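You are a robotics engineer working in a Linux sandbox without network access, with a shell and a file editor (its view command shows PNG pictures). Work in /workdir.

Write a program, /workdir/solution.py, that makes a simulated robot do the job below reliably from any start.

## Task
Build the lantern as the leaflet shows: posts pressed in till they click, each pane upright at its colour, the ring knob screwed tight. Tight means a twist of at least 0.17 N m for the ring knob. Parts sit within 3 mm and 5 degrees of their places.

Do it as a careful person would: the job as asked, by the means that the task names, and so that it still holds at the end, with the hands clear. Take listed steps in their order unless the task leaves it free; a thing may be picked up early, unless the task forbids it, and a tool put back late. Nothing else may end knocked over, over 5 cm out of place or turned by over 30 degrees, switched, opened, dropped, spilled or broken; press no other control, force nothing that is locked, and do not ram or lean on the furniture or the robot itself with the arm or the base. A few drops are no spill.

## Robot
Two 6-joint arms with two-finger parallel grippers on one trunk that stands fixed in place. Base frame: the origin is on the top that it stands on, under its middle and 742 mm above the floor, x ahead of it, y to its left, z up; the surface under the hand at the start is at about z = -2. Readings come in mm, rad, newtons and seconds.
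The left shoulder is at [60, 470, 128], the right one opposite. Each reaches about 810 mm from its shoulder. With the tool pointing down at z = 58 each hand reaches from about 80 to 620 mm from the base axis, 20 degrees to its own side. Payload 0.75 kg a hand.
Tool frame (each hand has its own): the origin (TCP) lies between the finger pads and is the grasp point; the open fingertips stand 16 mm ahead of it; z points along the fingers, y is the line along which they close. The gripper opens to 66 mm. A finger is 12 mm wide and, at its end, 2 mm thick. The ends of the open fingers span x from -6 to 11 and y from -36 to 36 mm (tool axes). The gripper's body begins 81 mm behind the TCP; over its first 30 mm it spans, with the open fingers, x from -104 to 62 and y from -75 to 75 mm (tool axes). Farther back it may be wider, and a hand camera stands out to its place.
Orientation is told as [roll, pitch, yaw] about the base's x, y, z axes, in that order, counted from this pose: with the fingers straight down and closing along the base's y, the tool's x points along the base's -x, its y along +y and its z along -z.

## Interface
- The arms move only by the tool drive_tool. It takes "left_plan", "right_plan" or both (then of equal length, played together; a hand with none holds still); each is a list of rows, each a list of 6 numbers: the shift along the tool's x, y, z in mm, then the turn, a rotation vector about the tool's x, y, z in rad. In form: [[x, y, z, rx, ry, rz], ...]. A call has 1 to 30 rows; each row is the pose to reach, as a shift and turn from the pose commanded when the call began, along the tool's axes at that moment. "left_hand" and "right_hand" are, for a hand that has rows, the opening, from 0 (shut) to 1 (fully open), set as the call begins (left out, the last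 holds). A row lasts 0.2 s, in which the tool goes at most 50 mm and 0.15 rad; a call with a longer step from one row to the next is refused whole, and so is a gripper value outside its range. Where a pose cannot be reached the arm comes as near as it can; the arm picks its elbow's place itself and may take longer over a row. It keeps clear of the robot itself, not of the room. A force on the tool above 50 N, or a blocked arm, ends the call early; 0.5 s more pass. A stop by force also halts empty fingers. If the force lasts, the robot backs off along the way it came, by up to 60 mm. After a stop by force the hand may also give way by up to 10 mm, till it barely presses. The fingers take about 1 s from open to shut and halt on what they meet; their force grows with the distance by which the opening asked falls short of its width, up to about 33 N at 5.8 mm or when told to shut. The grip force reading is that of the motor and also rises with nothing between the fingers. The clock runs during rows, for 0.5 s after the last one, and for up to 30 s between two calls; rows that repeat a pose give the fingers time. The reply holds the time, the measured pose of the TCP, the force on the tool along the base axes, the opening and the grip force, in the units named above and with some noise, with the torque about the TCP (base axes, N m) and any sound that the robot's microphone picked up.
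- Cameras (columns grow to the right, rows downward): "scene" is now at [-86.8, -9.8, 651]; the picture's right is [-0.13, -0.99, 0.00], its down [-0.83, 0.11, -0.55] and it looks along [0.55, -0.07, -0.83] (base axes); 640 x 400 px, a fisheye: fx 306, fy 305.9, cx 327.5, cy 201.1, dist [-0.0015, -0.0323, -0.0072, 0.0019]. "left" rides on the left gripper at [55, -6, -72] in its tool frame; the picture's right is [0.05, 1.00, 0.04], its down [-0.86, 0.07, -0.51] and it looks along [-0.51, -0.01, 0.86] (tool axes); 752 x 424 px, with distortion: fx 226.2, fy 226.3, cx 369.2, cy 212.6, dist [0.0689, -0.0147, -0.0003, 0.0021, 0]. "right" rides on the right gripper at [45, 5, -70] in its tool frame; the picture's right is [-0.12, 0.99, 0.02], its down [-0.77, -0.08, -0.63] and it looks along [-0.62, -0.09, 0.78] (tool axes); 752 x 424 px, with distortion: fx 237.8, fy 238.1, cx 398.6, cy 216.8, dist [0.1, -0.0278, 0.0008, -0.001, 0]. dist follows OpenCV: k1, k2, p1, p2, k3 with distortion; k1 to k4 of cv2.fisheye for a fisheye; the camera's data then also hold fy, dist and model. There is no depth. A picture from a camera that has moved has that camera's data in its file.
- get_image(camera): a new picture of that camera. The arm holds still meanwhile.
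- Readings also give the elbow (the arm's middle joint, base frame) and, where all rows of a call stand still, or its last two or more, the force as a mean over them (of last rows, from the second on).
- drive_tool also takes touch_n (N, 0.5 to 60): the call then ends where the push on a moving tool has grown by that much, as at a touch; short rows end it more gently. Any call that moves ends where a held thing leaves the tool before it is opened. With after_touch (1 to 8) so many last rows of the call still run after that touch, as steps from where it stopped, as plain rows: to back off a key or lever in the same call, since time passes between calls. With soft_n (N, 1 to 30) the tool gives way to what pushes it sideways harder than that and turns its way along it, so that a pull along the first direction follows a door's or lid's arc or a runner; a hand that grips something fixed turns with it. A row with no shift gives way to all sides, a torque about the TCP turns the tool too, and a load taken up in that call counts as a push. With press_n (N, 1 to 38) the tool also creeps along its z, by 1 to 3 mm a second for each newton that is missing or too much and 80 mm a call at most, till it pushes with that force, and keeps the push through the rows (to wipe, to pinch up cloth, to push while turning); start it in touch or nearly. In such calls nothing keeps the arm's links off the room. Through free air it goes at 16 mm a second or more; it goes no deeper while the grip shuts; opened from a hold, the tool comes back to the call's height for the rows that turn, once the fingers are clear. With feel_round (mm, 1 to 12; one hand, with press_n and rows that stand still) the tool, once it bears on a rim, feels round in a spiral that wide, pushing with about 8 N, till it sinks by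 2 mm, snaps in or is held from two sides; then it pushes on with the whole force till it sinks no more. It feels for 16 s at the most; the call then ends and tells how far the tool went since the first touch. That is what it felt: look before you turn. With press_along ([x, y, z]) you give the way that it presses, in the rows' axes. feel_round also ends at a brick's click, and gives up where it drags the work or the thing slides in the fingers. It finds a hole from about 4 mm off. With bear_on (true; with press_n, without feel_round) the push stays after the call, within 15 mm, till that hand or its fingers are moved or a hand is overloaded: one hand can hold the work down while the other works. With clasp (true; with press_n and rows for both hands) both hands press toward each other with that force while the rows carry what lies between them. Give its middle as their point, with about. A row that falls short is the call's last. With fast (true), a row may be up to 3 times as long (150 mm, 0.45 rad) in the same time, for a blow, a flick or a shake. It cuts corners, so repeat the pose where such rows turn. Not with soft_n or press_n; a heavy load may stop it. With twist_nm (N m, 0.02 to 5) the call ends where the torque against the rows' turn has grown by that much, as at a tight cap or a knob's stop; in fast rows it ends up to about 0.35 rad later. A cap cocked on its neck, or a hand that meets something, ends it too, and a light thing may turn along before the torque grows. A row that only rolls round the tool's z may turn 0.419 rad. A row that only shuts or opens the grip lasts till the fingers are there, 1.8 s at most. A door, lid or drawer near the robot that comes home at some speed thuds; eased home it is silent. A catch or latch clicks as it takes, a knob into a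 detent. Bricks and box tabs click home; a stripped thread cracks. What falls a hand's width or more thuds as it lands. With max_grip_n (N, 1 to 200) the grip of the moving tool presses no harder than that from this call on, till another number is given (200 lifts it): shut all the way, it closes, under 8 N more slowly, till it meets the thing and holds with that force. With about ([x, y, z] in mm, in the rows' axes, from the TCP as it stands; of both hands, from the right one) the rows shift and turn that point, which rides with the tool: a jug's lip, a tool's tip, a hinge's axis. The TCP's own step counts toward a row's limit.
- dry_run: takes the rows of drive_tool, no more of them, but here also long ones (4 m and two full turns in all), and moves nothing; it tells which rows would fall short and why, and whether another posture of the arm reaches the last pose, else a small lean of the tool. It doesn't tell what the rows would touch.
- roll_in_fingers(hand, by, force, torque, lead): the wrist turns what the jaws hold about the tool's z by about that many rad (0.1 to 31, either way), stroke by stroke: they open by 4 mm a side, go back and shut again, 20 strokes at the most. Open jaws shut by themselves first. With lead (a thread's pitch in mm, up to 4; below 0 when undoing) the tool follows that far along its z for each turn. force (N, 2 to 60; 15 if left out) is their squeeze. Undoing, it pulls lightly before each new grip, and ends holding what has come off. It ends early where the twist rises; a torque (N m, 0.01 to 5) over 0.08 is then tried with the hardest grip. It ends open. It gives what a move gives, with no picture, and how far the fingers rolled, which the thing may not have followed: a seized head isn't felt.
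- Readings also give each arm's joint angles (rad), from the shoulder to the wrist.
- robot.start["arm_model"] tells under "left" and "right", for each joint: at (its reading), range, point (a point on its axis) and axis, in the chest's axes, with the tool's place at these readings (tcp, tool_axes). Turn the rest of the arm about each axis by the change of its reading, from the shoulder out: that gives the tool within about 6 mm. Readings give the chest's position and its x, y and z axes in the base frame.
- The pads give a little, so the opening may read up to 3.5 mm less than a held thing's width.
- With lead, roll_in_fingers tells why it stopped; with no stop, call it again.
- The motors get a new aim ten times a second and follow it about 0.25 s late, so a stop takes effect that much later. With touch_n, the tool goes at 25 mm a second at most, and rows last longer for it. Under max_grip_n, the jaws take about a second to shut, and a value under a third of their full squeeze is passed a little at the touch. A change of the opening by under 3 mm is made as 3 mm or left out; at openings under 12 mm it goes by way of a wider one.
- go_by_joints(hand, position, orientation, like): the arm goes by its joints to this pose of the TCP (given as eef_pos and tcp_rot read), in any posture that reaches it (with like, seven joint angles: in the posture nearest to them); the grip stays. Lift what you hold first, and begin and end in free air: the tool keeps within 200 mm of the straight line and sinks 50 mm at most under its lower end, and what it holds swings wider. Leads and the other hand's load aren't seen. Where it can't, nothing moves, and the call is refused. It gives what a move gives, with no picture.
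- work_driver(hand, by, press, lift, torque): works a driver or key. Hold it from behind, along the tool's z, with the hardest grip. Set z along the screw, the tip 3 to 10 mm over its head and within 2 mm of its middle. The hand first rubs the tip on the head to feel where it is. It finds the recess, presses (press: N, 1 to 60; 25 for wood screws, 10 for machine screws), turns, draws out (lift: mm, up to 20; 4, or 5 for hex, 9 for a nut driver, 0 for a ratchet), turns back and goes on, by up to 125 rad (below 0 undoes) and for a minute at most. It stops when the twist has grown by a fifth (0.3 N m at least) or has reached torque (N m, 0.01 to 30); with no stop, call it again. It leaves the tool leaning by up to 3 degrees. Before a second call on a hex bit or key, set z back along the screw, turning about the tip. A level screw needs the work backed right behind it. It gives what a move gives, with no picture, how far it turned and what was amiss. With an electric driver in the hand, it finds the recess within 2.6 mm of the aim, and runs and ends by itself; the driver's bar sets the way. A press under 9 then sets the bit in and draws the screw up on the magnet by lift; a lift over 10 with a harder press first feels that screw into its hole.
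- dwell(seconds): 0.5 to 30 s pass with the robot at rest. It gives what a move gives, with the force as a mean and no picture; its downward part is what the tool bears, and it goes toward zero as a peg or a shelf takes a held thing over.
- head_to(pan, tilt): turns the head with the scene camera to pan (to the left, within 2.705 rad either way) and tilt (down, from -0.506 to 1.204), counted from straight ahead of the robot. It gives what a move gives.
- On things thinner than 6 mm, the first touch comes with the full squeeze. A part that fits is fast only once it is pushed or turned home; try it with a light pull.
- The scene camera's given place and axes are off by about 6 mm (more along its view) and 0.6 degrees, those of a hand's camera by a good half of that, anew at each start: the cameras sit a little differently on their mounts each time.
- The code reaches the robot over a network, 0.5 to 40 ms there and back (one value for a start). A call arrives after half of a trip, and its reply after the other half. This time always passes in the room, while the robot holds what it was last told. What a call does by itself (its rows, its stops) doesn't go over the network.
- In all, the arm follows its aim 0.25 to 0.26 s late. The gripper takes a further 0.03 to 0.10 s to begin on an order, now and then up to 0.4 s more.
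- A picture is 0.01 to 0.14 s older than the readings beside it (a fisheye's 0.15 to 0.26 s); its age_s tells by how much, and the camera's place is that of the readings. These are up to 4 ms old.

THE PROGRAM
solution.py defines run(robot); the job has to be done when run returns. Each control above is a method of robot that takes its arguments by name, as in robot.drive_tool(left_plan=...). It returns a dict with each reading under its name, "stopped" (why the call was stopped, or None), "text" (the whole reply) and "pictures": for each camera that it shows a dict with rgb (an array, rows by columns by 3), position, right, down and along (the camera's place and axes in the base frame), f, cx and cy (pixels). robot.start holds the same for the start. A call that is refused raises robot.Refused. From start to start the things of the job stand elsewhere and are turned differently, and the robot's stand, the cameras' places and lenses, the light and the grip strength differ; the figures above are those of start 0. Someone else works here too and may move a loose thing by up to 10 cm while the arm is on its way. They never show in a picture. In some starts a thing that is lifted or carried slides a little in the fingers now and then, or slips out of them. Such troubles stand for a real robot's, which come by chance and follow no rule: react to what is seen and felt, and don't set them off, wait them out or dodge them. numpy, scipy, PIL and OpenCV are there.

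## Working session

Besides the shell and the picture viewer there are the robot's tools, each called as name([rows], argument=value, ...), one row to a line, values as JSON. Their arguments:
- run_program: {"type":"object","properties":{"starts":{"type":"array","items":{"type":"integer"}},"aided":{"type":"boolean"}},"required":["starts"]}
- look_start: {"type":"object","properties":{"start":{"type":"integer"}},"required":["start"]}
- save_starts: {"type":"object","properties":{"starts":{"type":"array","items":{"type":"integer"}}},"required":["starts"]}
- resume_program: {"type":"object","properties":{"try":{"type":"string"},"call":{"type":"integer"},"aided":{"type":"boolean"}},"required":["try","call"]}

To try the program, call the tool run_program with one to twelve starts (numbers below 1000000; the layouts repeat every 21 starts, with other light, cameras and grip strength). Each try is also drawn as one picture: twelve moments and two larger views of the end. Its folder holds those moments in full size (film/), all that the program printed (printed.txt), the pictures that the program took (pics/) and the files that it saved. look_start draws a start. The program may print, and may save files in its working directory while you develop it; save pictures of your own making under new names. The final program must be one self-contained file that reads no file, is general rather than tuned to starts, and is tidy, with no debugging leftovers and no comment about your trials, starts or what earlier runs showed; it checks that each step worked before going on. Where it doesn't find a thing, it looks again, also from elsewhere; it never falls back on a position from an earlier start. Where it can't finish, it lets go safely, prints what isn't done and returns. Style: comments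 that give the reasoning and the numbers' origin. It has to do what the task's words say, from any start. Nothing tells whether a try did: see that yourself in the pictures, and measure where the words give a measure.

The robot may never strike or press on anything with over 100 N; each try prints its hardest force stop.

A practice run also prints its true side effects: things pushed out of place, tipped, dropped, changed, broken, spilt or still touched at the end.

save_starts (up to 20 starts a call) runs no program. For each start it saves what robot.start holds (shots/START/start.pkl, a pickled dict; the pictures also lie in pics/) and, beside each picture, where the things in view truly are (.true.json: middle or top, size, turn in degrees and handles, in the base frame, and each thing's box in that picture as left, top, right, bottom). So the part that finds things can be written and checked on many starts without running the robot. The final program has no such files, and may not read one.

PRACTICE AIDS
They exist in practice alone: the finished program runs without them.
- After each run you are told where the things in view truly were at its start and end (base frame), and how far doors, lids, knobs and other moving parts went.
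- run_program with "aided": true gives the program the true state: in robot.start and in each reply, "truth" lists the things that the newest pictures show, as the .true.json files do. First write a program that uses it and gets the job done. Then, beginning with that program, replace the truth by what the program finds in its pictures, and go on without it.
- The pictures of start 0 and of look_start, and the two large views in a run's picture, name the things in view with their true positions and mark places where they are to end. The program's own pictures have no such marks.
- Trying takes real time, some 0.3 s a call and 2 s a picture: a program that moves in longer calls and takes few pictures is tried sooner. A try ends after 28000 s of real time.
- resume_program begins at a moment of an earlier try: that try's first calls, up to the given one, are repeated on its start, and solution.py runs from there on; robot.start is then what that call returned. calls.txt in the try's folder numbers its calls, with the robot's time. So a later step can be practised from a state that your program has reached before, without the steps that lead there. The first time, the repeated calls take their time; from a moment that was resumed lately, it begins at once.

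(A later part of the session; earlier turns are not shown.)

```bash
cd /workdir; cat src/e_world.py
```

```text
# ----------------------------------------------------------------------------
# What is where: one Kalman filter over the robot's own errors and the things' poses
# ----------------------------------------------------------------------------

# The state's layout, and for each part the standard deviation before anything is seen.
SCALE, TABLE = 0, 1
FIT = slice(2, 9)  # what a single fit may be off by, in pose and scale, however many edges it has
SCENE = slice(9, 15)
ARM = {"left": slice(15, 43), "right": slice(43, 71)}
FIT_DOUBT = [0.12, 0.12, 0.12, 0.0015, 0.0015, 0.0015, 0.002]
SCENE_DOUBT = [5, 5, 9, 0.009, 0.009, 0.009]
# Within an arm's part: the joints' zero points, their sag under the arm's weight, how the arm sits
# on its stand, how the camera sits on the hand, and a rest that changes from posture to posture.
ZERO, SAG, STAND, LENS, REST = slice(0, 6), slice(6, 10), slice(10, 16), slice(16, 22), slice(22, 28)
REST_DOUBT = np.array([0.35, 0.35, 0.35, 0.002, 0.002, 0.002])
ARM_DOUBT = np.r_[0.016, 0.012, 0.012, 0.042, 0.038, 0.05, 0.002, 0.003, 0.008, 0.006,
                  2.5, 2.5, 2.5, 0.009, 0.009, 0.003, 2.5, 2.5, 5, 0.006, 0.006, 0.006, REST_DOUBT]
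LINK_MASSES = {1: (0.8, (15, 0, 200)), 2: (0.35, (0, 0, 100)), 3: (0.4, (0, 0, -50)), 5: (0.8, (0, 0, 75))}


def weight_torques(hand, q):
    """The torque (N m) of the arm's own weight on each joint."""
    frames, torques = links(hand, q), []
    for joint, axis in enumerate((2, 1, 1, 2, 1, 2)):
        moment = sum(mass * (apply(frames[link], middle) - place_of(frames[joint]))
                     for link, (mass, middle) in LINK_MASSES.items() if link >= joint)
        sign = SIDE[hand] if axis == 2 else 1
        torques.append(9.81e-3 * sign * np.sum(np.cross(UP, moment) * frames[joint][..., :3, axis], axis=-1))
    return vector(*torques)


def doubt(across, up, tilt, yaw):
    """Standard deviations of a pose, from mm and degrees."""
    return np.array([across, across, up, tilt * DEG, tilt * DEG, yaw * DEG])


class Thing:
    """Its pose is that of its parent, times seat, times the filter's correction, times lie.

    The parent is the table (None), a hand (its name) or another thing. A part of the lantern
    has a kind, and belongs at the pose home on the thing that is its bed. Its origin is the
    parent, seat and lie from which it was last taken.
    """

    def __init__(self, name, shape, states):
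        self.name, self.shape, self.states = name, shape, states
        self.kind = self.bed = self.home = self.origin = None
        self.parent, self.seat, self.lie, self.known, self.scaled = None, np.eye(4), np.eye(4), False, True


class World:
    def __init__(self, mounts):
        self.mounts = mounts  # each hand camera in its tool's frame, as the robot tells it
        self.spread = np.diag(np.r_[0.05, 5, FIT_DOUBT, SCENE_DOUBT, ARM_DOUBT, ARM_DOUBT] ** 2)
        self.state = np.zeros(len(self.spread))
        self.state[[SCALE, TABLE]] = 1, -4
        self.things, self.joints, self.openings, self.table_end = [], {}, {}, None
        self.fingers, self.leaflet = self.add("fingers", None), self.add("leaflet", leaflet_shape())
        self.fingers.scaled = self.leaflet.scaled = False

    @property
    def scale(self):
        return self.state[SCALE]

    @property
    def table(self):
        return self.state[TABLE]

    def add(self, name, shape):
        self.things.append(Thing(name, shape, slice(len(self.state), len(self.state) + 6)))
        self.state, self.spread = np.pad(self.state, (0, 6)), np.pad(self.spread, (0, 6))
        return self.things[-1]

    def known(self):
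        return [thing for thing in self.things if thing.known]

    def forget(self, states, deviations):
        self.state[states], self.spread[states], self.spread[:, states] = 0, 0, 0
        self.loosen(states, deviations)

    def loosen(self, states, deviations):
        self.spread[states, states] += np.diag(np.square(deviations))

    def put(self, thing, parent, seat, deviations, lie=np.eye(4)):
        thing.parent, thing.seat, thing.lie, thing.known = parent, seat, lie, thing is not self.fingers
        self.forget(thing.states, deviations)

    @contextlib.contextmanager
    def supposing(self):
        """Whatever is put or seen within this block is taken back at its end."""
        before = self.state.copy(), self.spread.copy(), [dict(vars(thing)) for thing in self.things]
        try:
            yield
        finally:
            self.state, self.spread = before[:2]
            for thing, fields in zip(self.things, before[2]):
                vars(thing).update(fields)

    def moved(self, hand, q, opening):
        """Takes in an arm's readings. The farther it went, the less of its rest error stays."""
        kept = np.exp(-norm(q - self.joints.get(hand, q)) / 1.5)
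        rest = slice(ARM[hand].start + REST.start, ARM[hand].stop)
        self.state[rest] *= kept
        self.spread[rest] *= kept
        self.spread[:, rest] *= kept
        self.loosen(rest, REST_DOUBT * np.sqrt(1 - kept ** 2))
        self.joints[hand], self.openings[hand] = q, opening

    # -- True poses, for the filter's state or for a stack of states

    def tool(self, hand, q=None, state=None):
        q = self.joints[hand] if q is None else q
        error = (self.state if state is None else state)[..., ARM[hand]]
        angles = q + error[..., ZERO]
        angles[..., 1:5] += error[..., SAG] * weight_torques(hand, q)[..., 1:5]
        stand = SHOULDER[hand] @ from_six(error[..., STAND]) @ inv(SHOULDER[hand])
        return stand @ forward(hand, angles) @ from_six(error[..., REST])

    def joints_for(self, hand, T):
        """The joint readings at which the tool truly is at T."""
        q = wanted = inverse(hand, T)
        for _ in range(4):
            q = q + wrap(wanted - inverse(hand, self.tool(hand, q)))
        return q

    def lens(self, hand, state=None):
        return self.mounts[hand] @ from_six((self.state if state is None else state)[..., ARM[hand]][..., LENS])

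    def camera(self, picture, state=None):
        if picture.camera == "scene":
            return picture.given @ from_six((self.state if state is None else state)[..., SCENE])
        return self.tool(picture.camera, picture.joints[picture.camera], state) @ self.lens(picture.camera, state)

    def pose(self, thing, joints=None, state=None):
        state = self.state if state is None else state
        if thing.parent is None:
            seat = shift(z=state[..., TABLE]) @ thing.seat
        elif thing.parent in SIDE:
            seat = self.tool(thing.parent, (joints or self.joints)[thing.parent], state) @ thing.seat
        else:
            seat = self.pose(thing.parent, joints, state) @ sized(thing.seat, state[..., SCALE])
        return seat @ from_six(state[..., thing.states]) @ sized(thing.lie, state[..., SCALE])

    def size(self, thing):
        return self.scale if thing.scaled else 1.0

    def held(self, hand):
        return next((thing for thing in self.known() if thing.parent == hand), None)

    def on(self, thing, T):
        """The true pose of a frame that is given in the thing's own measures."""
        return self.pose(thing) @ sized(T, self.scale)

    def arm_balls(self, hand, frames, opening):
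        parts = [carried(frames[link], balls) for link, balls in LINK_BALLS.items()]
        parts.append(carried(frames[-1], hand_balls(opening, place_of(self.lens(hand)))))
        return np.concatenate(parts, axis=-2)

    def posture(self, hand, q=None):
        """The joint angles at which a flawless arm would have its tool where this one truly has it."""
        return inverse(hand, self.tool(hand, q))

    def standing_arm(self, hand, q, opening):
        return self.arm_balls(hand, links(hand, self.posture(hand, q)), opening)

    # -- Seeing

    def hidden(self, picture, points, thing=None):
        """Whether an arm or another thing lies between each point and the camera."""
        eye = place_of(self.camera(picture))
        hidden = np.zeros(len(points), bool)
        for hand, q in picture.joints.items():
            if hand == picture.camera:
                to_tool = inv(self.tool(hand, q))
                hidden |= fingers_shape(picture.openings[hand]).hides(apply(to_tool, points), apply(to_tool, eye), 1.0)
            else:
                hidden |= behind_balls(points, eye, self.standing_arm(hand, q, picture.openings[hand]), 2.0)
        for other in self.known():
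            if other is not thing:
                to_other, size = inv(self.pose(other, picture.joints)), self.size(other)
                hidden |= other.shape.hides(apply(to_other, points) / size, apply(to_other, eye) / size, 1.0)
        return hidden

    def relation(self, picture, thing, state):
        """The thing's pose in the camera's frame, its scale, and how these seven change with the state."""
        step = 1e-5
        states = state + step * np.eye(len(state) + 1, len(state), -1)
        T = inv(self.camera(picture, states)) @ self.pose(thing, picture.joints, states) @ from_six(states[:, FIT][:, :6])
        scales = (states[:, SCALE] if thing.scaled else 1) + states[:, FIT][:, 6]
        return T[0], scales[0], np.c_[to_six(inv(T[0]) @ T[1:]), scales[1:] - scales[0]].T / step

    def visible_edges(self, picture, thing, T, scale):
        """The edge points in view at the pose T in the camera's frame, and their normals in the picture."""
        shape, eye = thing.shape, place_of(inv(T)) / scale
        points = shape.outline(eye)
        seen = picture.shows(apply(T, points * scale)) & ~shape.hides(points, eye, -0.15)
        seen &= abs(np.sum(unit(eye - points) * shape.ways, axis=1)) < 0.995
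        if thing is not self.fingers:
            seen[seen] = ~self.hidden(picture, apply(self.camera(picture) @ T, points[seen] * scale), thing)
        points, ways = points[seen], shape.ways[seen]
        along = picture.project(apply(T, (points + 0.1 * ways) * scale)) - picture.project(apply(T, points * scale))
        return points, unit(along)[:, ::-1] * [-1, 1]

    def see(self, picture, thing, least=0.55):
        """Fits the thing's edges to the picture. If they fit, the filter learns from it.

        Returns None if too little of it is in view, else whether it was seen.
        """
        self.forget(FIT, FIT_DOUBT)
        T, scale, J = self.relation(picture, thing, self.state)
        points, normals = self.visible_edges(picture, thing, T, scale)
        if len(points) < 18:
            return None
        change = search_edges(picture, T, scale, points, normals, J @ self.spread @ J.T)
        found, found_scale, state = T @ from_six(change[:6]), scale + change[6], self.state
        for _ in range(2):
            wanted = np.r_[to_six(inv(T) @ found), found_scale - scale] + J @ (state - self.state)
            state = self.state + self.spread @ J.T @ np.linalg.solve(J @ self.spread @ J.T, wanted)
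            T, scale, J = self.relation(picture, thing, state)
        for reach in (4, 3, 2, 2, 1.5):
            points, normals = self.visible_edges(picture, thing, T, scale) if reach != 2 else (points, normals)
            if len(points) < 15:
                return None
            pixels = projections(picture, T, scale, points, 1e-4 * np.eye(8, 7, -1))
            slopes = np.sum((pixels[1:] - pixels[0]) * normals, axis=2).T / 1e-4
            offsets, clearness = picture.nearest_edges(pixels[0], normals, reach)
            # Half a pixel of noise for each point, and less trust in those that stray.
            weights = clearness / (1 + (offsets / (0.4 * reach)) ** 2) ** 2 / 0.5 ** 2
            information = slopes.T @ (slopes * weights[:, None])
            pull = slopes.T @ (weights * offsets) + information @ J @ (state - self.state)
            gain = self.spread @ J.T @ np.linalg.inv(np.eye(7) + information @ J @ self.spread @ J.T)
            state, spread = self.state + gain @ pull, self.spread - gain @ information @ J @ self.spread
            T, scale, J = self.relation(picture, thing, state)
        change = J @ (state - self.state)
        thing.surprise = change @ np.linalg.solve(J @ self.spread @ J.T, change)
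        thing.match, thing.count = edge_match(picture, pixels[0], normals, offsets, clearness), len(points)
        thing.fitted = T, scale
        if thing.match < least or thing.surprise > 45:
            return False
        self.state, self.spread = state, (spread + spread.T) / 2
        return True


def behind_balls(points, eye, balls, margin):
    """Whether one of the balls, grown by the margin, lies between each point and the eye."""
    rays = points - eye
    middles = balls[..., :3] - eye
    along = np.clip(unit(rays) @ np.swapaxes(middles, -1, -2), 0, norm(rays)[..., None])
    off = np.sum(middles ** 2, axis=-1)[..., None, :] - along * (2 * unit(rays) @ np.swapaxes(middles, -1, -2) - along)
    return np.any(off < (balls[..., 3] + margin) ** 2, axis=-1)


def projections(picture, T, scale, points, changes):
    """Where the points show for each change of pose and scale."""
    return picture.project(apply(T @ from_six(changes[:, :6]), points * (scale + changes[:, 6, None, None])))


def doubled(normals):
    return vector(normals[..., 0] ** 2 - normals[..., 1] ** 2, 2 * normals[..., 0] * normals[..., 1])


def edge_match(picture, pixels, normals, offsets, clearness):
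    """The share of edge points that lie on an edge of the picture which runs their way."""
    runs_along = np.sum(unit(sample(picture.grain(0.7), pixels[None])[0]) * doubled(normals), axis=1) > 0.75
    return np.mean(runs_along & (abs(offsets) < 1.0) & (clearness > 0.1))


def search_edges(picture, T, scale, points, normals, spread):
    """The change of pose and scale, within the spread, that lays the edges best on the picture's.

    Draws changes at random, keeps the best and draws again ever more closely round them.
    """
    chosen = np.unique(np.linspace(0, len(points) - 1, 90).astype(int))
    points, normals, root = points[chosen], normals[chosen], np.linalg.cholesky(spread + 1e-12 * np.eye(7))
    pixels = projections(picture, T, scale, points, np.vstack([np.zeros(7), 0.01 * root.T]))
    motion = np.sum((pixels[1:] - pixels[0]) * normals, axis=2) / 0.01
    power, modes = np.linalg.eigh(motion @ motion.T / len(points))
    sway, root = np.sqrt(np.maximum(power, 1e-9)), root @ modes  # pixels for a standard deviation of each mode
    if sway.max() < 0.8:
        return np.zeros(7)
    count = int(np.clip(60 * np.prod(np.maximum(sway / 1.5, 1)), 300, 5000))
    draws = np.vstack([np.zeros(7), 1.3 * RANDOM.normal(size=(count, 7))])
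    for blur in (4, 3, 2.5, 2, 1.5, 1, 1):
        if blur > max(sway.max() / 2, 1.5):
            continue
        grain = sample(picture.grain(blur), projections(picture, T, scale, points, draws @ root.T))
        score = np.mean(np.sum(grain * doubled(normals), axis=2), axis=1) - 0.004 * np.sum(draws ** 2, axis=1)
        best = draws[np.argsort(-score)[:25]]
        near = np.repeat(best, min(count // 12, 50), axis=0)
        draws = np.vstack([best, near + RANDOM.normal(size=near.shape) * np.minimum(0.6 * blur / sway, 0.5)])
    return root @ best[0]
```

```bash
cd /workdir; cat dev/z_debug.py dev/show.py; sed -n 1,87p dev/lib.py
```

```text
# ---- DEBUG LAYER ----
import pickle, time, traceback, zlib, base64
np.set_printoptions(suppress=True, precision=2, linewidth=200)
LOG = dict(pics=[], fits=[], calls=[], marks=[])
NCALL = [0]
def note(*a): print('  #%d' % NCALL[0], *a, file=NOTES); NOTES.flush()
NOTES = open('notes.txt', 'w')
_print = print
def print(*a, **k):
    if 'file' not in k: _print('>> #%d' % NCALL[0], *a, file=NOTES)
    else: _print(*a, **k)
def dump(w, full=False):
    ix = lambda p: w.things.index(p) if isinstance(p, Thing) else p
    return dict(state=w.state.copy(), spread=w.spread.copy() if full else w.spread.astype(np.float32), mounts=w.mounts, table_end=w.table_end, joints=dict(w.joints), openings=dict(w.openings),
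                things=[dict(name=t.name, parent=ix(t.parent), seat=t.seat, lie=t.lie, known=t.known, home=t.home, origin=t.origin and (ix(t.origin[0]),)+t.origin[1:]) for t in w.things])
_call, _snap, _see = Body.call, Body.snap, World.see
def call(self, control, **k):
    r = _call(self, control, **k); NCALL[0] += 1
    LOG['calls'].append((control, k, {a: b for a, b in r.items() if a != 'pictures'}))
    odd = [l for l in r['text'].splitlines() if not l.startswith(('left_', 'right_', 'time', 'chest', 'head', 'left joints', 'right joints', 'stops so far'))]
    if odd and control != 'get_image': note(control, ' / '.join(odd)[:400])
    return r
def snap(self, camera):
    p = _snap(self, camera); p.index = len(LOG['pics'])
    LOG['pics'].append(dict(call=NCALL[0], world=dump(self.world), pic={k: v for k, v in p.__dict__.items() if k not in ('rgb', 'vivid', 'grains')}, truth=LOG['calls'][-1][2].get('truth')))
    return p
def see(self, picture, thing, *a, **k):
    r = _see(self, picture, thing, *a, **k)
    if r is not None: LOG['fits'].append((getattr(picture, 'index', -1), self.things.index(thing), r, thing.match, thing.count, thing.surprise, thing.fitted))
    if r is False: note('miss', thing.name, 'pic', getattr(picture, 'index', -1), picture.camera, 'm%.2f n%d s%.0f' % (thing.match, thing.count, thing.surprise))
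    return r
Body.call, Body.snap, World.see = call, snap, see
def mark(job, name):
    extra = {k: v for k, v in job.__dict__.items() if k in ('aim', 'aim_known', 'lead', 'pan', 'done')}
    LOG['marks'].append(pickle.dumps(dict(name=name, call=NCALL[0], world=dump(job.world, True), extra=extra))); note('MARK', name, 't=%.0f cpu=%.0f' % (job.reading['time'], time.process_time()))
def restore(w, d):
    w.state, w.spread, w.mounts, w.joints, w.openings = d['state'].copy(), d['spread'].astype(float), d['mounts'], dict(d['joints']), dict(d['openings'])
    for t, e in zip(w.things, d['things']):
        t.__dict__.update(e)
        if isinstance(t.parent, int): t.parent = w.things[t.parent]
        if t.origin and isinstance(t.origin[0], int): t.origin = (w.things[t.origin[0]],)+t.origin[1:]
    w.table_end=d.get('table_end')
def resumed(robot, blob):
    m = pickle.loads(zlib.decompress(base64.b64decode(blob)))
    class R:
        start = dict(robot.dwell(seconds=0.5))
        def __getattr__(s, k): return getattr(robot, k)
    R.start['pictures'] = {c: robot.get_image(camera=c)['pictures'][c] for c in ('left', 'right')}
    job = Job(R()); restore(job.world, m['world']); job.__dict__.update(m['extra']); job.take_in(R.start); NCALL[0] = m['call'] + 3
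    return job
def run(robot):
    try: trial(robot)
    except Exception: note(traceback.format_exc()); _print(traceback.format_exc()[-300:])
    finally: pickle.dump(LOG, open('log.pkl', 'wb')); NOTES.close()
# show.py RUN [name] call call ... : pictures with the fitted edges; a name zooms in on that thing; -call shows it bare
from lib import *
r=Run(sys.argv[1]);A=sys.argv[2:];name=None;ims=[]
if not A[0].lstrip('-').isdigit(): name=A.pop(0)
size=(500,380) if name or len(A)>4 else (752,424)
for c in A:
    i=r.bycall(abs(int(c)));p=r.pic(i);uv=[];cols=[];zoom=None;txt=f'{p.call} {p.camera}'
    for k,ok,m,n,s,(T,sc) in {f[1]:f[1:] for f in r.L['fits'] if f[0]==i}.values():
        th=r.w.things[k]
        if th.shape is None: continue
        P,_=r.w.visible_edges(p,th,T,sc);u=p.project(apply(T,P*sc));uv+=list(u);cols+=[(0,255,0) if ok else (0,0,255)]*len(u);txt+=f' {th.name[:6]} {m:.2f}'
        if name and name in th.name and len(u): zoom=u
    if name and zoom is None:
        th=[t for t in r.w.known() if name in t.name]
        if th: zoom=np.clip(p.project(apply(inv(r.w.camera(p))@r.w.pose(th[0]),th[0].shape.points*r.w.scale)),0,p.size)
    if zoom is None: zoom=np.array([[10,10],p.size-10.])
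    lo,hi=zoom.min(0)-(20 if name else 10),zoom.max(0)+(20 if name else 10); ce=(lo+hi)/2; k=min(np.array(size)/(hi-lo))*(1 if p.camera=='scene' else -1)
    M=np.array([[k,0,size[0]/2-k*ce[0]],[0,k,size[1]/2-k*ce[1]]]); im=cv2.warpAffine((255*(p.rgb[...,::-1]/255)**.7).astype(np.uint8),M,size,flags=cv2.INTER_CUBIC)
    if int(c)>0:
        for u,col in zip(uv,cols): cv2.circle(im,tuple(np.round((M[:,:2]@u+M[:,2])*16).astype(int)),14,col,-1,cv2.LINE_AA,4)
    cv2.putText(im,txt,(4,14),0,.45,(0,255,255),1);ims.append(im)
grid(ims,min(len(ims),3 if size[0]==500 else 2))
import sys,glob,pickle,json,time,os
os.environ['OMP_NUM_THREADS']='1';os.environ['OPENBLAS_NUM_THREADS']='1'
for f in sorted(glob.glob('/workdir/src/[a-y]_*.py')): exec(compile(open(f).read(),f,'exec'))
np.set_printoptions(suppress=True,precision=2,linewidth=200)
cv2.setNumThreads(1)
def rd(o,h): return pose(Rotation.from_euler('xyz',o[h+'_tcp_rot']).as_matrix(),o[h+'_eef_pos'])@FINGERS_DOWN
def oldrun(run):
    D=[pickle.load(open(f,'rb')) for f in sorted(glob.glob(f'/workdir/runs/{run}/p???.pkl'))]
    mounts={};truth={}
    for h in SIDE:
        M=[inv(rd(d['last'],h))@given_pose(d['pictures'][h]) for d in D if h in d['pictures']]
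        mounts[h]=M[0]@from_six(np.median(to_six(inv(M[0])@np.array(M)),0)) if M else shift(50,0,-70)
    P=[]
    for d in D:
        c,p=list(d['pictures'].items())[0];J={h:inverse(h,rd(d['last'],h)) for h in SIDE}
        if c in SIDE: J[c]=inverse(c,given_pose(p)@inv(mounts[c]))
        P.append(Picture(c,p,J,{h:d['last'][h+'_opening'] for h in SIDE}));P[-1].truth=d.get('truth',[])
    return P,mounts
def shot(n):
    d=pickle.load(open(f'/workdir/shots/{n}/start.pkl','rb'));J={h:inverse(h,rd(d,h)) for h in SIDE}
    P={c:Picture(c,p,J,{h:66. for h in SIDE}) for c,p in d['pictures'].items()};tr=[]
    for c in P:
        for t in json.load(open(f'/workdir/shots/{n}/pics/000_{c}.true.json'))['things']:
            if not any(t['name']==u['name'] and t.get('centre')==u.get('centre') for u in tr): tr.append(t)
    return P,{h:inv(rd(d,h))@P[h].given for h in SIDE},tr
def crop(pic,uv,size=(500,380),pad=10,cols=None,gamma=.7,text='',r=1.):
    lo,hi=uv.min(0)-pad,uv.max(0)+pad; c=(lo+hi)/2; k=min(np.array(size)/(hi-lo))*(1 if pic.camera=='scene' else -1)
    A=np.array([[k,0,size[0]/2-k*c[0]],[0,k,size[1]/2-k*c[1]]]); im=cv2.warpAffine((255*(pic.rgb[...,::-1]/255)**gamma).astype(np.uint8),A,size,flags=cv2.INTER_CUBIC)
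    for i,p in enumerate(uv): cv2.circle(im,tuple(np.round((A[:,:2]@p+A[:,2])*16).astype(int)),int(16*r),(255,0,255) if cols is None else cols[i],-1,cv2.LINE_AA,4)
    cv2.putText(im,text,(4,14),0,.45,(0,255,255),1)
    return im
def overlay(w,pic,th,T=None,**k):
    T,s=T or w.relation(pic,th,w.state)[:2];P,n=w.visible_edges(pic,th,T,s)
    if len(P)<2: P=th.shape.points
    return crop(pic,pic.project(apply(T,P*s)),**k)
def grid(ims,cols=3,name='a'):
    ims=list(ims)
    while len(ims)%cols: ims.append(ims[0]*0)
    cv2.imwrite(f'/workdir/v/{name}.png',np.vstack([np.hstack(ims[r:r+cols]) for r in range(0,len(ims),cols)]))
def from_truth(w,tr,dv=doubt(.7,.3,.3,.7)):
    s=[t for t in tr if t['name']=='lantern base'][0]['size'][0]/156;out=[]
    for t in tr:
        n=t['name'];lie=np.eye(4);d=dv
        if n=='lantern base': f=base_shape;a=()
        elif n=='lantern candle': f=candle_shape;a=()
        elif n.endswith(' pane'): f=pane_shape;a=();lie=shift(z=8);d=doubt(1.5,.5,1.5,1)
        elif n=='top frame': f=frame_shape;a=()
        elif n=='copper roof': f=roof_shape;a=()
        elif n=='corner post': f=post_shape;a=();lie=shift(z=24)
        elif n=='ring knob': f=knob_shape;a=();lie=shift(z=17.3)@shift(y=24)@turn(x=106*DEG);d=doubt(3,1,2,3)
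        elif n=='post holder': f=holder_shape;a=(100,40,24)
        elif n=='pane holder': f=holder_shape;a=(88,60,30)
        else: continue
        th=w.add(n,f(*a));th.make=(f,a);w.put(th,None,standing(*t['centre'][:2],0,t['yaw']*DEG),d,lie);out.append(th)
    w.state[SCALE]=s;w.spread[0,0]=.003**2;w.state[TABLE]=[t for t in tr if t['name']=='lantern base'][0]['foot_top_z'][0];w.spread[1,1]=.3
    return out
def note(*a): print('  #',*a)
def mark(*a): pass
def restore(w, d):
    w.state, w.spread, w.mounts, w.joints, w.openings = d['state'].copy(), d['spread'].astype(float), d['mounts'], dict(d['joints']), dict(d['openings'])
    for t, e in zip(w.things, d['things']):
        t.__dict__.update(e)
        if isinstance(t.parent, int): t.parent = w.things[t.parent]
        if t.origin and isinstance(t.origin[0], int): t.origin = (w.things[t.origin[0]],)+t.origin[1:]
    w.table_end=d.get('table_end')
class Run:
    def __init__(s,name):
        from fake import Fake
        s.dir=sorted(glob.glob(f'/workdir/runs/{name}'))[-1];s.L=pickle.load(open(s.dir+'/log.pkl','rb'));s.j=Job(Fake(0));s.w=s.j.world
        s.marks=[pickle.loads(m) for m in s.L['marks']]
    def at(s,i):
        m=s.marks[i];restore(s.w,m['world']);s.j.__dict__.update(m['extra'])
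        for h in SIDE: s.j.robot.T[h]=s.j.aim[h];s.j.robot.o[h]=s.w.openings[h]
        return s.j
    def pic(s,i):
        e=s.L['pics'][i];p=Picture.__new__(Picture);p.__dict__.update(e['pic']);restore(s.w,e['world'])
        p.rgb=cv2.imread(sorted(glob.glob(s.dir+'/pics/*.png'),key=lambda f:int(os.path.basename(f).split('_')[0]))[i-len(s.L['pics'])])[...,::-1].astype(np.float32);p.vivid=2.2*p.rgb-1.4*p.rgb.mean(axis=2,keepdims=True);p.grains={};p.call=e['call']
        return p
    def bycall(s,c): return [i for i,e in enumerate(s.L['pics']) if e['call']<=c][-1]
def topview(w,text='',k=.33):
    im=np.full((300,480,3),255,np.uint8);P=lambda p:np.c_[240-k*p[:,1],245-k*p[:,0]].round().astype(np.int32)
    for h in SIDE: cv2.circle(im,tuple(P(place_of(SHOULDER[h])[None])[0]),int(430*k),(200,200,200),1);cv2.polylines(im,[P(oblong(150,102,0)+[12,SHOULDER[h][1,3],0])],True,(90,90,90))
    cv2.circle(im,(240,245),int(56*k),(90,90,90),1)
    for t in w.known():
        p=P(apply(w.pose(t),t.shape.corners*w.size(t)));cv2.polylines(im,[cv2.convexHull(p)],True,(0,0,200) if t.name=='base' else (160,60,0))
        if t.parent is None: cv2.putText(im,t.name.split()[-1][:5] if 'holder' not in t.name else '',tuple((p.mean(0)-[14,-3]).astype(int)),0,.35,(0,0,0))
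    cv2.putText(im,text,(4,16),0,.6,(0,0,0));return im
```

```bash
cd /workdir; awk '{n=$1; sub(/#/,"",n); if ($1==">>") {n=$2; sub(/#/,"",n)}; if (n+0>=56 && n+0<=95) print}' runs/021_start42/notes.txt | cut -c1-170 | head -40; echo ...;  awk '{n=$1; sub(/#/,"",n); if ($1==">>") {n=$2; sub(/#/,"",n)}; if (n+0>=544 && n+0<=610) print}' runs/021_start42/notes.txt | grep -v glance| cut -c1-200 | head -40
```

```text
  #62 settled 3 0.35
  #63 gripped post 1 17.4 18.480051299459173 33.6 [5.83 8.05 1.53]
  #65 in hand [-1.58  0.04 -0.76 -0.08  0.2   0.24]
>> #68 trying again: the base is not where it was
  #68 TROUBLE Traceback (most recent call last):
  #71 glance base 0.71
  #71 glance candle 1.00
  #71 glance top frame 0.93
  #71 glance roof 0.78
  #71 glance ring knob 0.56
  #71 glance post holder 0.82
  #71 glance pane holder 0.75
>> #73 trying again: the base is not where it was
  #73 TROUBLE Traceback (most recent call last):
  #76 glance candle 1.00
  #76 glance top frame 0.94
  #76 glance roof 0.80
  #76 glance ring knob 0.59
  #76 glance post holder 0.85
  #76 glance pane holder 0.69
>> #76 looking for the base
  #77 spotted base [ 221.32 -166.84   -2.78] 0.90 0.70
>> #79 trying again: the base is not where it was
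  #79 TROUBLE Traceback (most recent call last):
  #85 settled 3 4.08
  #92 glance base 0.71
  #92 glance candle 0.99
  #92 glance top frame 0.93
  #92 glance roof 0.78
  #92 glance ring knob 0.59
  #92 glance post holder 0.86
  #92 glance pane holder 0.69
  #92 pick post 1 right 6.8
...
  #546 final True [-0.16 -0.22  0.26  0.09 -0.02  0.18]
  #546 MARK done top frame t=942 cpu=93
  #549 pick roof right 10.0
  #557 settled 2 0.38
  #558 gripped roof 30.1 31.369546175876973 32.8 [ 0.52 -0.07 -1.76]
  #560 in hand [-0.27 -0.04  0.12 -0.1  -0.09  0.08]
>> #562 trying again: the base is not where it was
  #562 TROUBLE Traceback (most recent call last):
  #567 miss roof pic 222 right m0.36 n84 s12
>> #567 trying again: the base is not where it was
  #567 TROUBLE Traceback (most recent call last):
>> #570 looking for the base
  #600 drive_tool heard: thud / stopped in row 7 (right hand): the held thing left the tool; the commanded pose is now the measured one
>> #600 trying again: the right arm was stopped: stopped in row 7 (right hand): the held thing left the tool; the commanded pose is now the measured one
  #600 TROUBLE Traceback (most recent call last):
>> #600 the roof has slipped out of the hand
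>> #606 looking for the base, roof
  #607 spotted roof [ 429.86 -356.73   -2.12] 0.67 0.68
```

```bash
cd /workdir; cat src/h_motion.py
```

```text
# ----------------------------------------------------------------------------
# Moving the soft arms
# ----------------------------------------------------------------------------

# A joint trails its aim by its friction's worth (rad), and gives to the arm's weight (rad per N m).
PLAY = np.array([0.0028, 0.009, 0.0075, 0.0035, 0.004, 0.0025])
GIVE = np.array([0, 0.0026, 0.0022, 0.015, 0.01, 0])
LEAST_STEP = np.array([0.0007, 0.0009, 0.001, 0.002, 0.002, 0.003])  # smaller ones are lost in the readings' noise


def read_pose(reading, hand):
    return pose(Rotation.from_euler("xyz", reading[hand + "_tcp_rot"]).as_matrix(), reading[hand + "_eef_pos"]) @ FINGERS_DOWN


def short_rows(start, poses):
    """The poses, with more put in where a step is longer than a row may be."""
    rows = [start]
    for T in poses:
        way = to_six(inv(rows[-1]) @ T)
        count = 1 + int(max(norm(way[:3]) / 48, norm(way[3:]) / 0.14))
        rows.extend(rows[-1] @ from_six(np.linspace(0, way, count + 1)[1:]))
    return np.array(rows[1:])


class Body:
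    """The robot's controls in terms of true poses, with the joints' friction made up for."""

    def __init__(self, robot):
        self.robot, start = robot, robot.start
        self.world = World({hand: inv(read_pose(start, hand)) @ given_pose(start["pictures"][hand]) for hand in SIDE})
        self.take_in(start)
        self.pictures = {camera: Picture(camera, data, self.world.joints, self.world.openings)
                         for camera, data in start["pictures"].items()}
        self.aim = {hand: read_pose(start, hand) for hand in SIDE}  # the commanded pose, from which rows count
        self.aim_known = dict.fromkeys(SIDE, False)
        self.lead = {hand: np.array([-PLAY, PLAY]) for hand in SIDE}  # what it takes to move each joint down and up
        self.heard = ""

    def take_in(self, reply):
        self.reading = reply
        for hand in SIDE:
            self.world.moved(hand, inverse(hand, read_pose(reply, hand)), reply[hand + "_opening"])

    def call(self, control, **arguments):
        try:
            reply = getattr(self.robot, control)(**arguments)
        except self.robot.Refused as refusal:
            raise Trouble(f"{control} was refused: {refusal}") from None
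        if "left_eef_pos" in reply:
            self.take_in(reply)
        self.heard += str(reply.get("heard", ""))
        return reply

    def snap(self, camera):
        data = self.call("get_image", camera=camera)["pictures"][camera]
        self.pictures[camera] = Picture(camera, data, self.world.joints, self.world.openings)
        return self.pictures[camera]

    def force(self, hand):
        return np.array(self.reading.get(hand + "_mean force", self.reading[hand + "_contact_force"]), float)

    def send(self, hand, aims, **options):
        """Plays commanded poses as rows. Returns whether they all ran."""
        aims = short_rows(self.aim[hand], aims)
        for first in range(0, len(aims), 30):
            rows = aims[first:first + 30]
            reply = self.call("drive_tool", **{hand + "_plan": to_six(inv(self.aim[hand]) @ rows).round(6).tolist()}, **options)
            self.aim[hand] = rows[-1]
            if reply["stopped"] or "measured one" in reply["text"] or "out of reach" in reply["text"]:
                self.lose_aim(hand)
                return False
        return True

    def lose_aim(self, hand):
        self.aim[hand], self.aim_known[hand] = read_pose(self.reading, hand), False

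    def command(self, hand, q):
        """Aims the joints at q, close by. This ends three times as exactly as rows do."""
        T = forward(hand, q)
        angles = Rotation.from_matrix((T @ FINGERS_DOWN)[:3, :3]).as_euler("xyz")
        reply = self.call("go_by_joints", hand=hand, position=place_of(T).tolist(), orientation=angles.tolist(),
                          like=np.insert(q, 2, 0).tolist())
        self.aim[hand], self.aim_known[hand] = T, True
        if reply["stopped"]:
            self.lose_aim(hand)
            raise Trouble(f"the {hand} arm was stopped: {reply['stopped']}")

    def regain_aim(self, hand):
        """Commands, in free air, the pose that the arm has anyway, so that rows count from a known pose."""
        self.lead[hand] = np.array([-PLAY, PLAY])
        self.command(hand, self.aims_for(hand, self.world.joints[hand], 0))

    def aims_for(self, hand, wanted, sense):
        """Each joint is aimed ahead by what it takes to move it in its sense; with none, at the middle of its play."""
        lead = self.lead[hand]
        return wanted - GIVE * weight_torques(hand, wanted) + lead.mean(axis=0) + sense * (lead[1] - lead[0]) / 2

    def learn_lead(self, hand, wanted, sense, rate):
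        """What a move in free air has left over corrects the lead."""
        lead = self.lead[hand] + rate * wrap(wanted - self.world.joints[hand]) * np.array([sense < 0, sense > 0])
        self.lead[hand] = np.clip(lead, np.array([-PLAY, PLAY]) - 0.015, np.array([-PLAY, PLAY]) + 0.015)

    def follow(self, hand, tools, touching=False, **options):
        """Takes the tool through true poses, a row each."""
        wanted = np.vstack([self.world.joints[hand], self.world.joints_for(hand, tools)])
        sense, last = np.zeros(wanted.shape), wanted[0]
        for i in range(1, len(wanted)):
            moves = abs(wanted[i] - last) > LEAST_STEP
            sense[i], last = np.where(moves, np.sign(wanted[i] - last), sense[i - 1]), np.where(moves, wanted[i], last)
        sense[0] = 0.7 * sense[1]
        wanted, sense = np.vstack([wanted, wanted[-1], wanted[-1]]), np.vstack([sense, sense[-1], sense[-1]])
        if not self.send(hand, forward(hand, self.aims_for(hand, wanted, sense)), **options):
            raise Trouble(f"the {hand} arm was stopped: {self.reading['stopped']}")
        if not touching:
            self.learn_lead(hand, wanted[-1], sense[-1], 0.15 if self.aim_known[hand] else 0.6)

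    def straight(self, hand, T, step=12.0, **options):
        """Takes the tool to T in a line, slowing down toward its end."""
        start = self.world.tool(hand)
        way = to_six(inv(start) @ T)
        count = int(np.ceil(np.pi / 2 * max(norm(way[:3]) / step, norm(way[3:]) / 0.1, 1)))
        self.follow(hand, start @ from_six(np.outer(np.sin(np.linspace(0, np.pi / 2, count + 1)[1:]), way)), **options)

    def nudge(self, hand, T, point, slack=0.007, touching=False):
        """A small, exact move, after which the point of the tool is where the pose T has it.

        The wrist's joints stick and then jump by some 0.005 rad. Those that are right to within the
        slack are therefore left alone, and the three large joints make up for them.
        """
        world, now = self.world, self.world.joints[hand]
        wanted = world.joints_for(hand, T)
        wanted[3:] = np.where(abs(wanted - now) < slack, now, wanted)[3:]
        places = apply(world.tool(hand, wanted + 1e-4 * np.eye(4, 6, -1)), point)
        wanted[:3] += np.linalg.solve((places[1:] - places[0]).T / 1e-4, apply(T, point) - places[0])
        sense = np.sign(wanted - now) * (abs(wanted - now) > LEAST_STEP)
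        self.command(hand, self.aims_for(hand, wanted, sense))
        if not touching:
            self.learn_lead(hand, wanted, sense, 0.45)

    def settle(self, hand, T, points=((0, 0, 0),), within=0.6, tries=6):
        """Nudges the tool to T till the points that it carries are within so much sideways. Returns how far they are."""
        for attempt in range(tries + 1):
            off = apply(self.world.tool(hand), points) - apply(T, points)
            miss = max(norm(off * [1, 1, 0.5]).max(), within * gap(self.world.tool(hand), T)[1] / DEG)
            if miss < within or attempt == tries:
                note('settled', attempt, '%.2f' % miss)
                return miss
            self.nudge(hand, T, np.mean(points, axis=0))

    def travel(self, hand, goal, opening=None):
        """Goes to the joint angles by a free way, changing the opening as it sets off."""
        space = Space(self.world, hand, max(opening or 0, self.world.openings[hand]))
        corners = space.route(goal)
        rows = np.vstack([space.between(a, b, 30 if len(space.load) else 36)[1:] for a, b in zip(corners, corners[1:])])
        options = {} if opening is None else {hand + "_hand": opening / FULL_OPENING}
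        self.follow(hand, forward(hand, rows), **options)
        if not self.aim_known[hand] and space.clearance(goal[None])[0] > 10:
            self.regain_aim(hand)

    def grip(self, hand, opening, **options):
        self.send(hand, np.array([self.aim[hand]] * 2), **{hand + "_hand": min(opening / FULL_OPENING, 1.0)}, **options)
```

```bash
cd /workdir/dev; python show.py 021_start42 68 560 562 567; cat ../src/i_kit.py; sed -n 565,602p ../runs/021_start42/calls.txt | cut -c1-110
```

```text
# ----------------------------------------------------------------------------
# The kit: how each part is held, how it can lie on the table and where it belongs
# ----------------------------------------------------------------------------

ALL_ROUND = np.arange(24) * 15 * DEG
THREAD_START = 5.0  # the knob slides down its stud till it is this far above its seat


def grips(points, yaws, pitches, backs=(0,)):
    """Tool poses on a part: at each point, heading and pitch (degrees), drawn back by each distance."""
    index, yaw, pitch, back = combinations(range(len(points)), yaws, pitches, backs)
    return pose(np.eye(3), np.array(points)[index]) @ aimed(yaw * DEG, pitch * DEG) @ shift(z=-back)


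class Kind:
    """width: between the fingers; spare: how much wider they open to go round it; spins: the turns
    that leave it looking the same; lies: its resting poses on the table; engage: how far above
    its seat it first meets the lantern; rise: from how far above it goes straight down;
    keys: the points that have to be in line for it to go in; fits: the turns at which it goes in,
    besides its spins; rest: how far above its seat it is let go."""

    def __init__(self, shape, width, spare, grips, spins, lies, engage=0.0, rise=25.0, keys=((0, 0, 0),), fits=(0,), rest=0.0):
        self.shape, self.width, self.spare, self.grips, self.lies = shape, width, spare, grips, lies
        self.spins, self.fits, self.keys = turn(z=spins), turn(z=fits), np.array(keys, float)
        self.engage, self.rise, self.rest = engage, rise, rest

    def tools(self, scale):
        """The tool's poses on the part, by spin and grip. It is the fingertips' place that goes with the scale."""
        return self.spins[:, None] @ sized(self.grips @ shift(z=FINGERTIP), scale) @ shift(z=-FINGERTIP)


PITCHES = (0, 15, 30, 45, -15, -30, -45)
BASE = Kind(base_shape(), 2 * RING_RADIUS, 14, grips([(0, 0, BASE_TOP + 3)], ALL_ROUND / DEG, (0, 15, 30), [FINGERTIP]),
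            [0], [np.eye(4)])
POST = Kind(post_shape(), 20, 14, grips([(0, 0, POST_HEIGHT - 16)], [0], PITCHES + (60, -60)), QUARTERS,
            [shift(0, 75, 10) @ turn(x=np.pi / 2)], TENON, TENON + 20, [(0, 0, -TENON)])
CANDLE = Kind(candle_shape(), 2 * CANDLE_RADIUS, 16, grips([(0, 0, CANDLE_HEIGHT - 16)], [0], PITCHES), ALL_ROUND,
              [np.eye(4)], RING_HEIGHT, POST_HEIGHT + PIN - 25)
PANE = Kind(pane_shape(), 4, 16, grips([(x, 0, PANE_HEIGHT - 5) for x in (0, -18, 18)], [0], PITCHES), [0, np.pi],
            [shift(0, 74, 2) @ turn(x=np.pi / 2)], POST_HEIGHT, POST_HEIGHT + PIN + 12, [(PANE_HALF, 0, 0), (-PANE_HALF, 0, 0)])
FRAME = Kind(frame_shape(), 24.6, 18, grips([(0, 62.7, 3.5)], [0, 180], PITCHES, [FINGERTIP]), QUARTERS,
             [np.eye(4)], PIN, PIN + 18, oblong(POST_PITCH, POST_PITCH, 0))
ROOF = Kind(roof_shape(), 34, 18, grips([(0, 0, ROOF_TOP - 15)], np.arange(6) * 15, PITCHES, [11]), QUARTERS,
            [np.eye(4)], ROOF_PLUG, ROOF_PLUG + 18, oblong(50, 50, 0))
KNOB = Kind(knob_shape(), 2 * NUT_RADIUS, 18,
            np.vstack([grips([(0, 0, 7)], [0], [0], [11]), grips([(0, 0, 7)], [90], (54, 60, -54, -60, 80, -80, 106, -106), [8])]),
            [0, np.pi], [shift(0, 24, 17) @ turn(x=106 * DEG), np.eye(4)], STUD_TOP - ROOF_TOP, STUD_TOP - ROOF_TOP + 14,
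            fits=ALL_ROUND[:12], rest=THREAD_START)

# In their holders posts stand 47 mm apart, and panes 45 mm apart and 8 mm above the table.
POST_SLOTS = shift(47 * (np.arange(4) - 1.5), 0, 24)
PANE_SLOTS = standing(45 * (np.arange(4) - 1.5), 0, 8, np.pi / 2)
POST_SEATS = turn(z=QUARTERS) @ shift(POST_PITCH, POST_PITCH, BASE_TOP)
PANE_SEATS = dict(zip(COLOURS, turn(z=QUARTERS) @ standing(POST_PITCH, 0, BASE_TOP, np.pi / 2)))


565 985.7 s get_image
566 990.1 s drive_tool
567 990.1 s get_image
568 990.3 s get_image
569 994.5 s drive_tool
570 994.6 s get_image
571 994.7 s get_image
572 998.0 s head_to
573 999.1 s dwell
574 999.1 s get_image
575 1002.8 s head_to
576 1003.9 s dwell
577 1003.9 s get_image
578 1007.1 s drive_tool
579 1007.1 s get_image
580 1010.4 s drive_tool
581 1010.4 s get_image
582 1014.4 s drive_tool
583 1014.4 s get_image
584 1018.8 s drive_tool
585 1018.8 s get_image
586 1023.0 s drive_tool
587 1023.0 s get_image
588 1027.4 s drive_tool
589 1027.4 s get_image
590 1031.3 s drive_tool
591 1031.3 s get_image
592 1035.2 s drive_tool
593 1035.2 s get_image
594 1042.2 s drive_tool
595 1042.2 s get_image
596 1049.7 s drive_tool
597 1049.7 s get_image
598 1053.8 s drive_tool
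599 1053.8 s get_image
600 1057.6 s drive_tool
601 1060.6 s drive_tool
602 1062.9 s drive_tool
```

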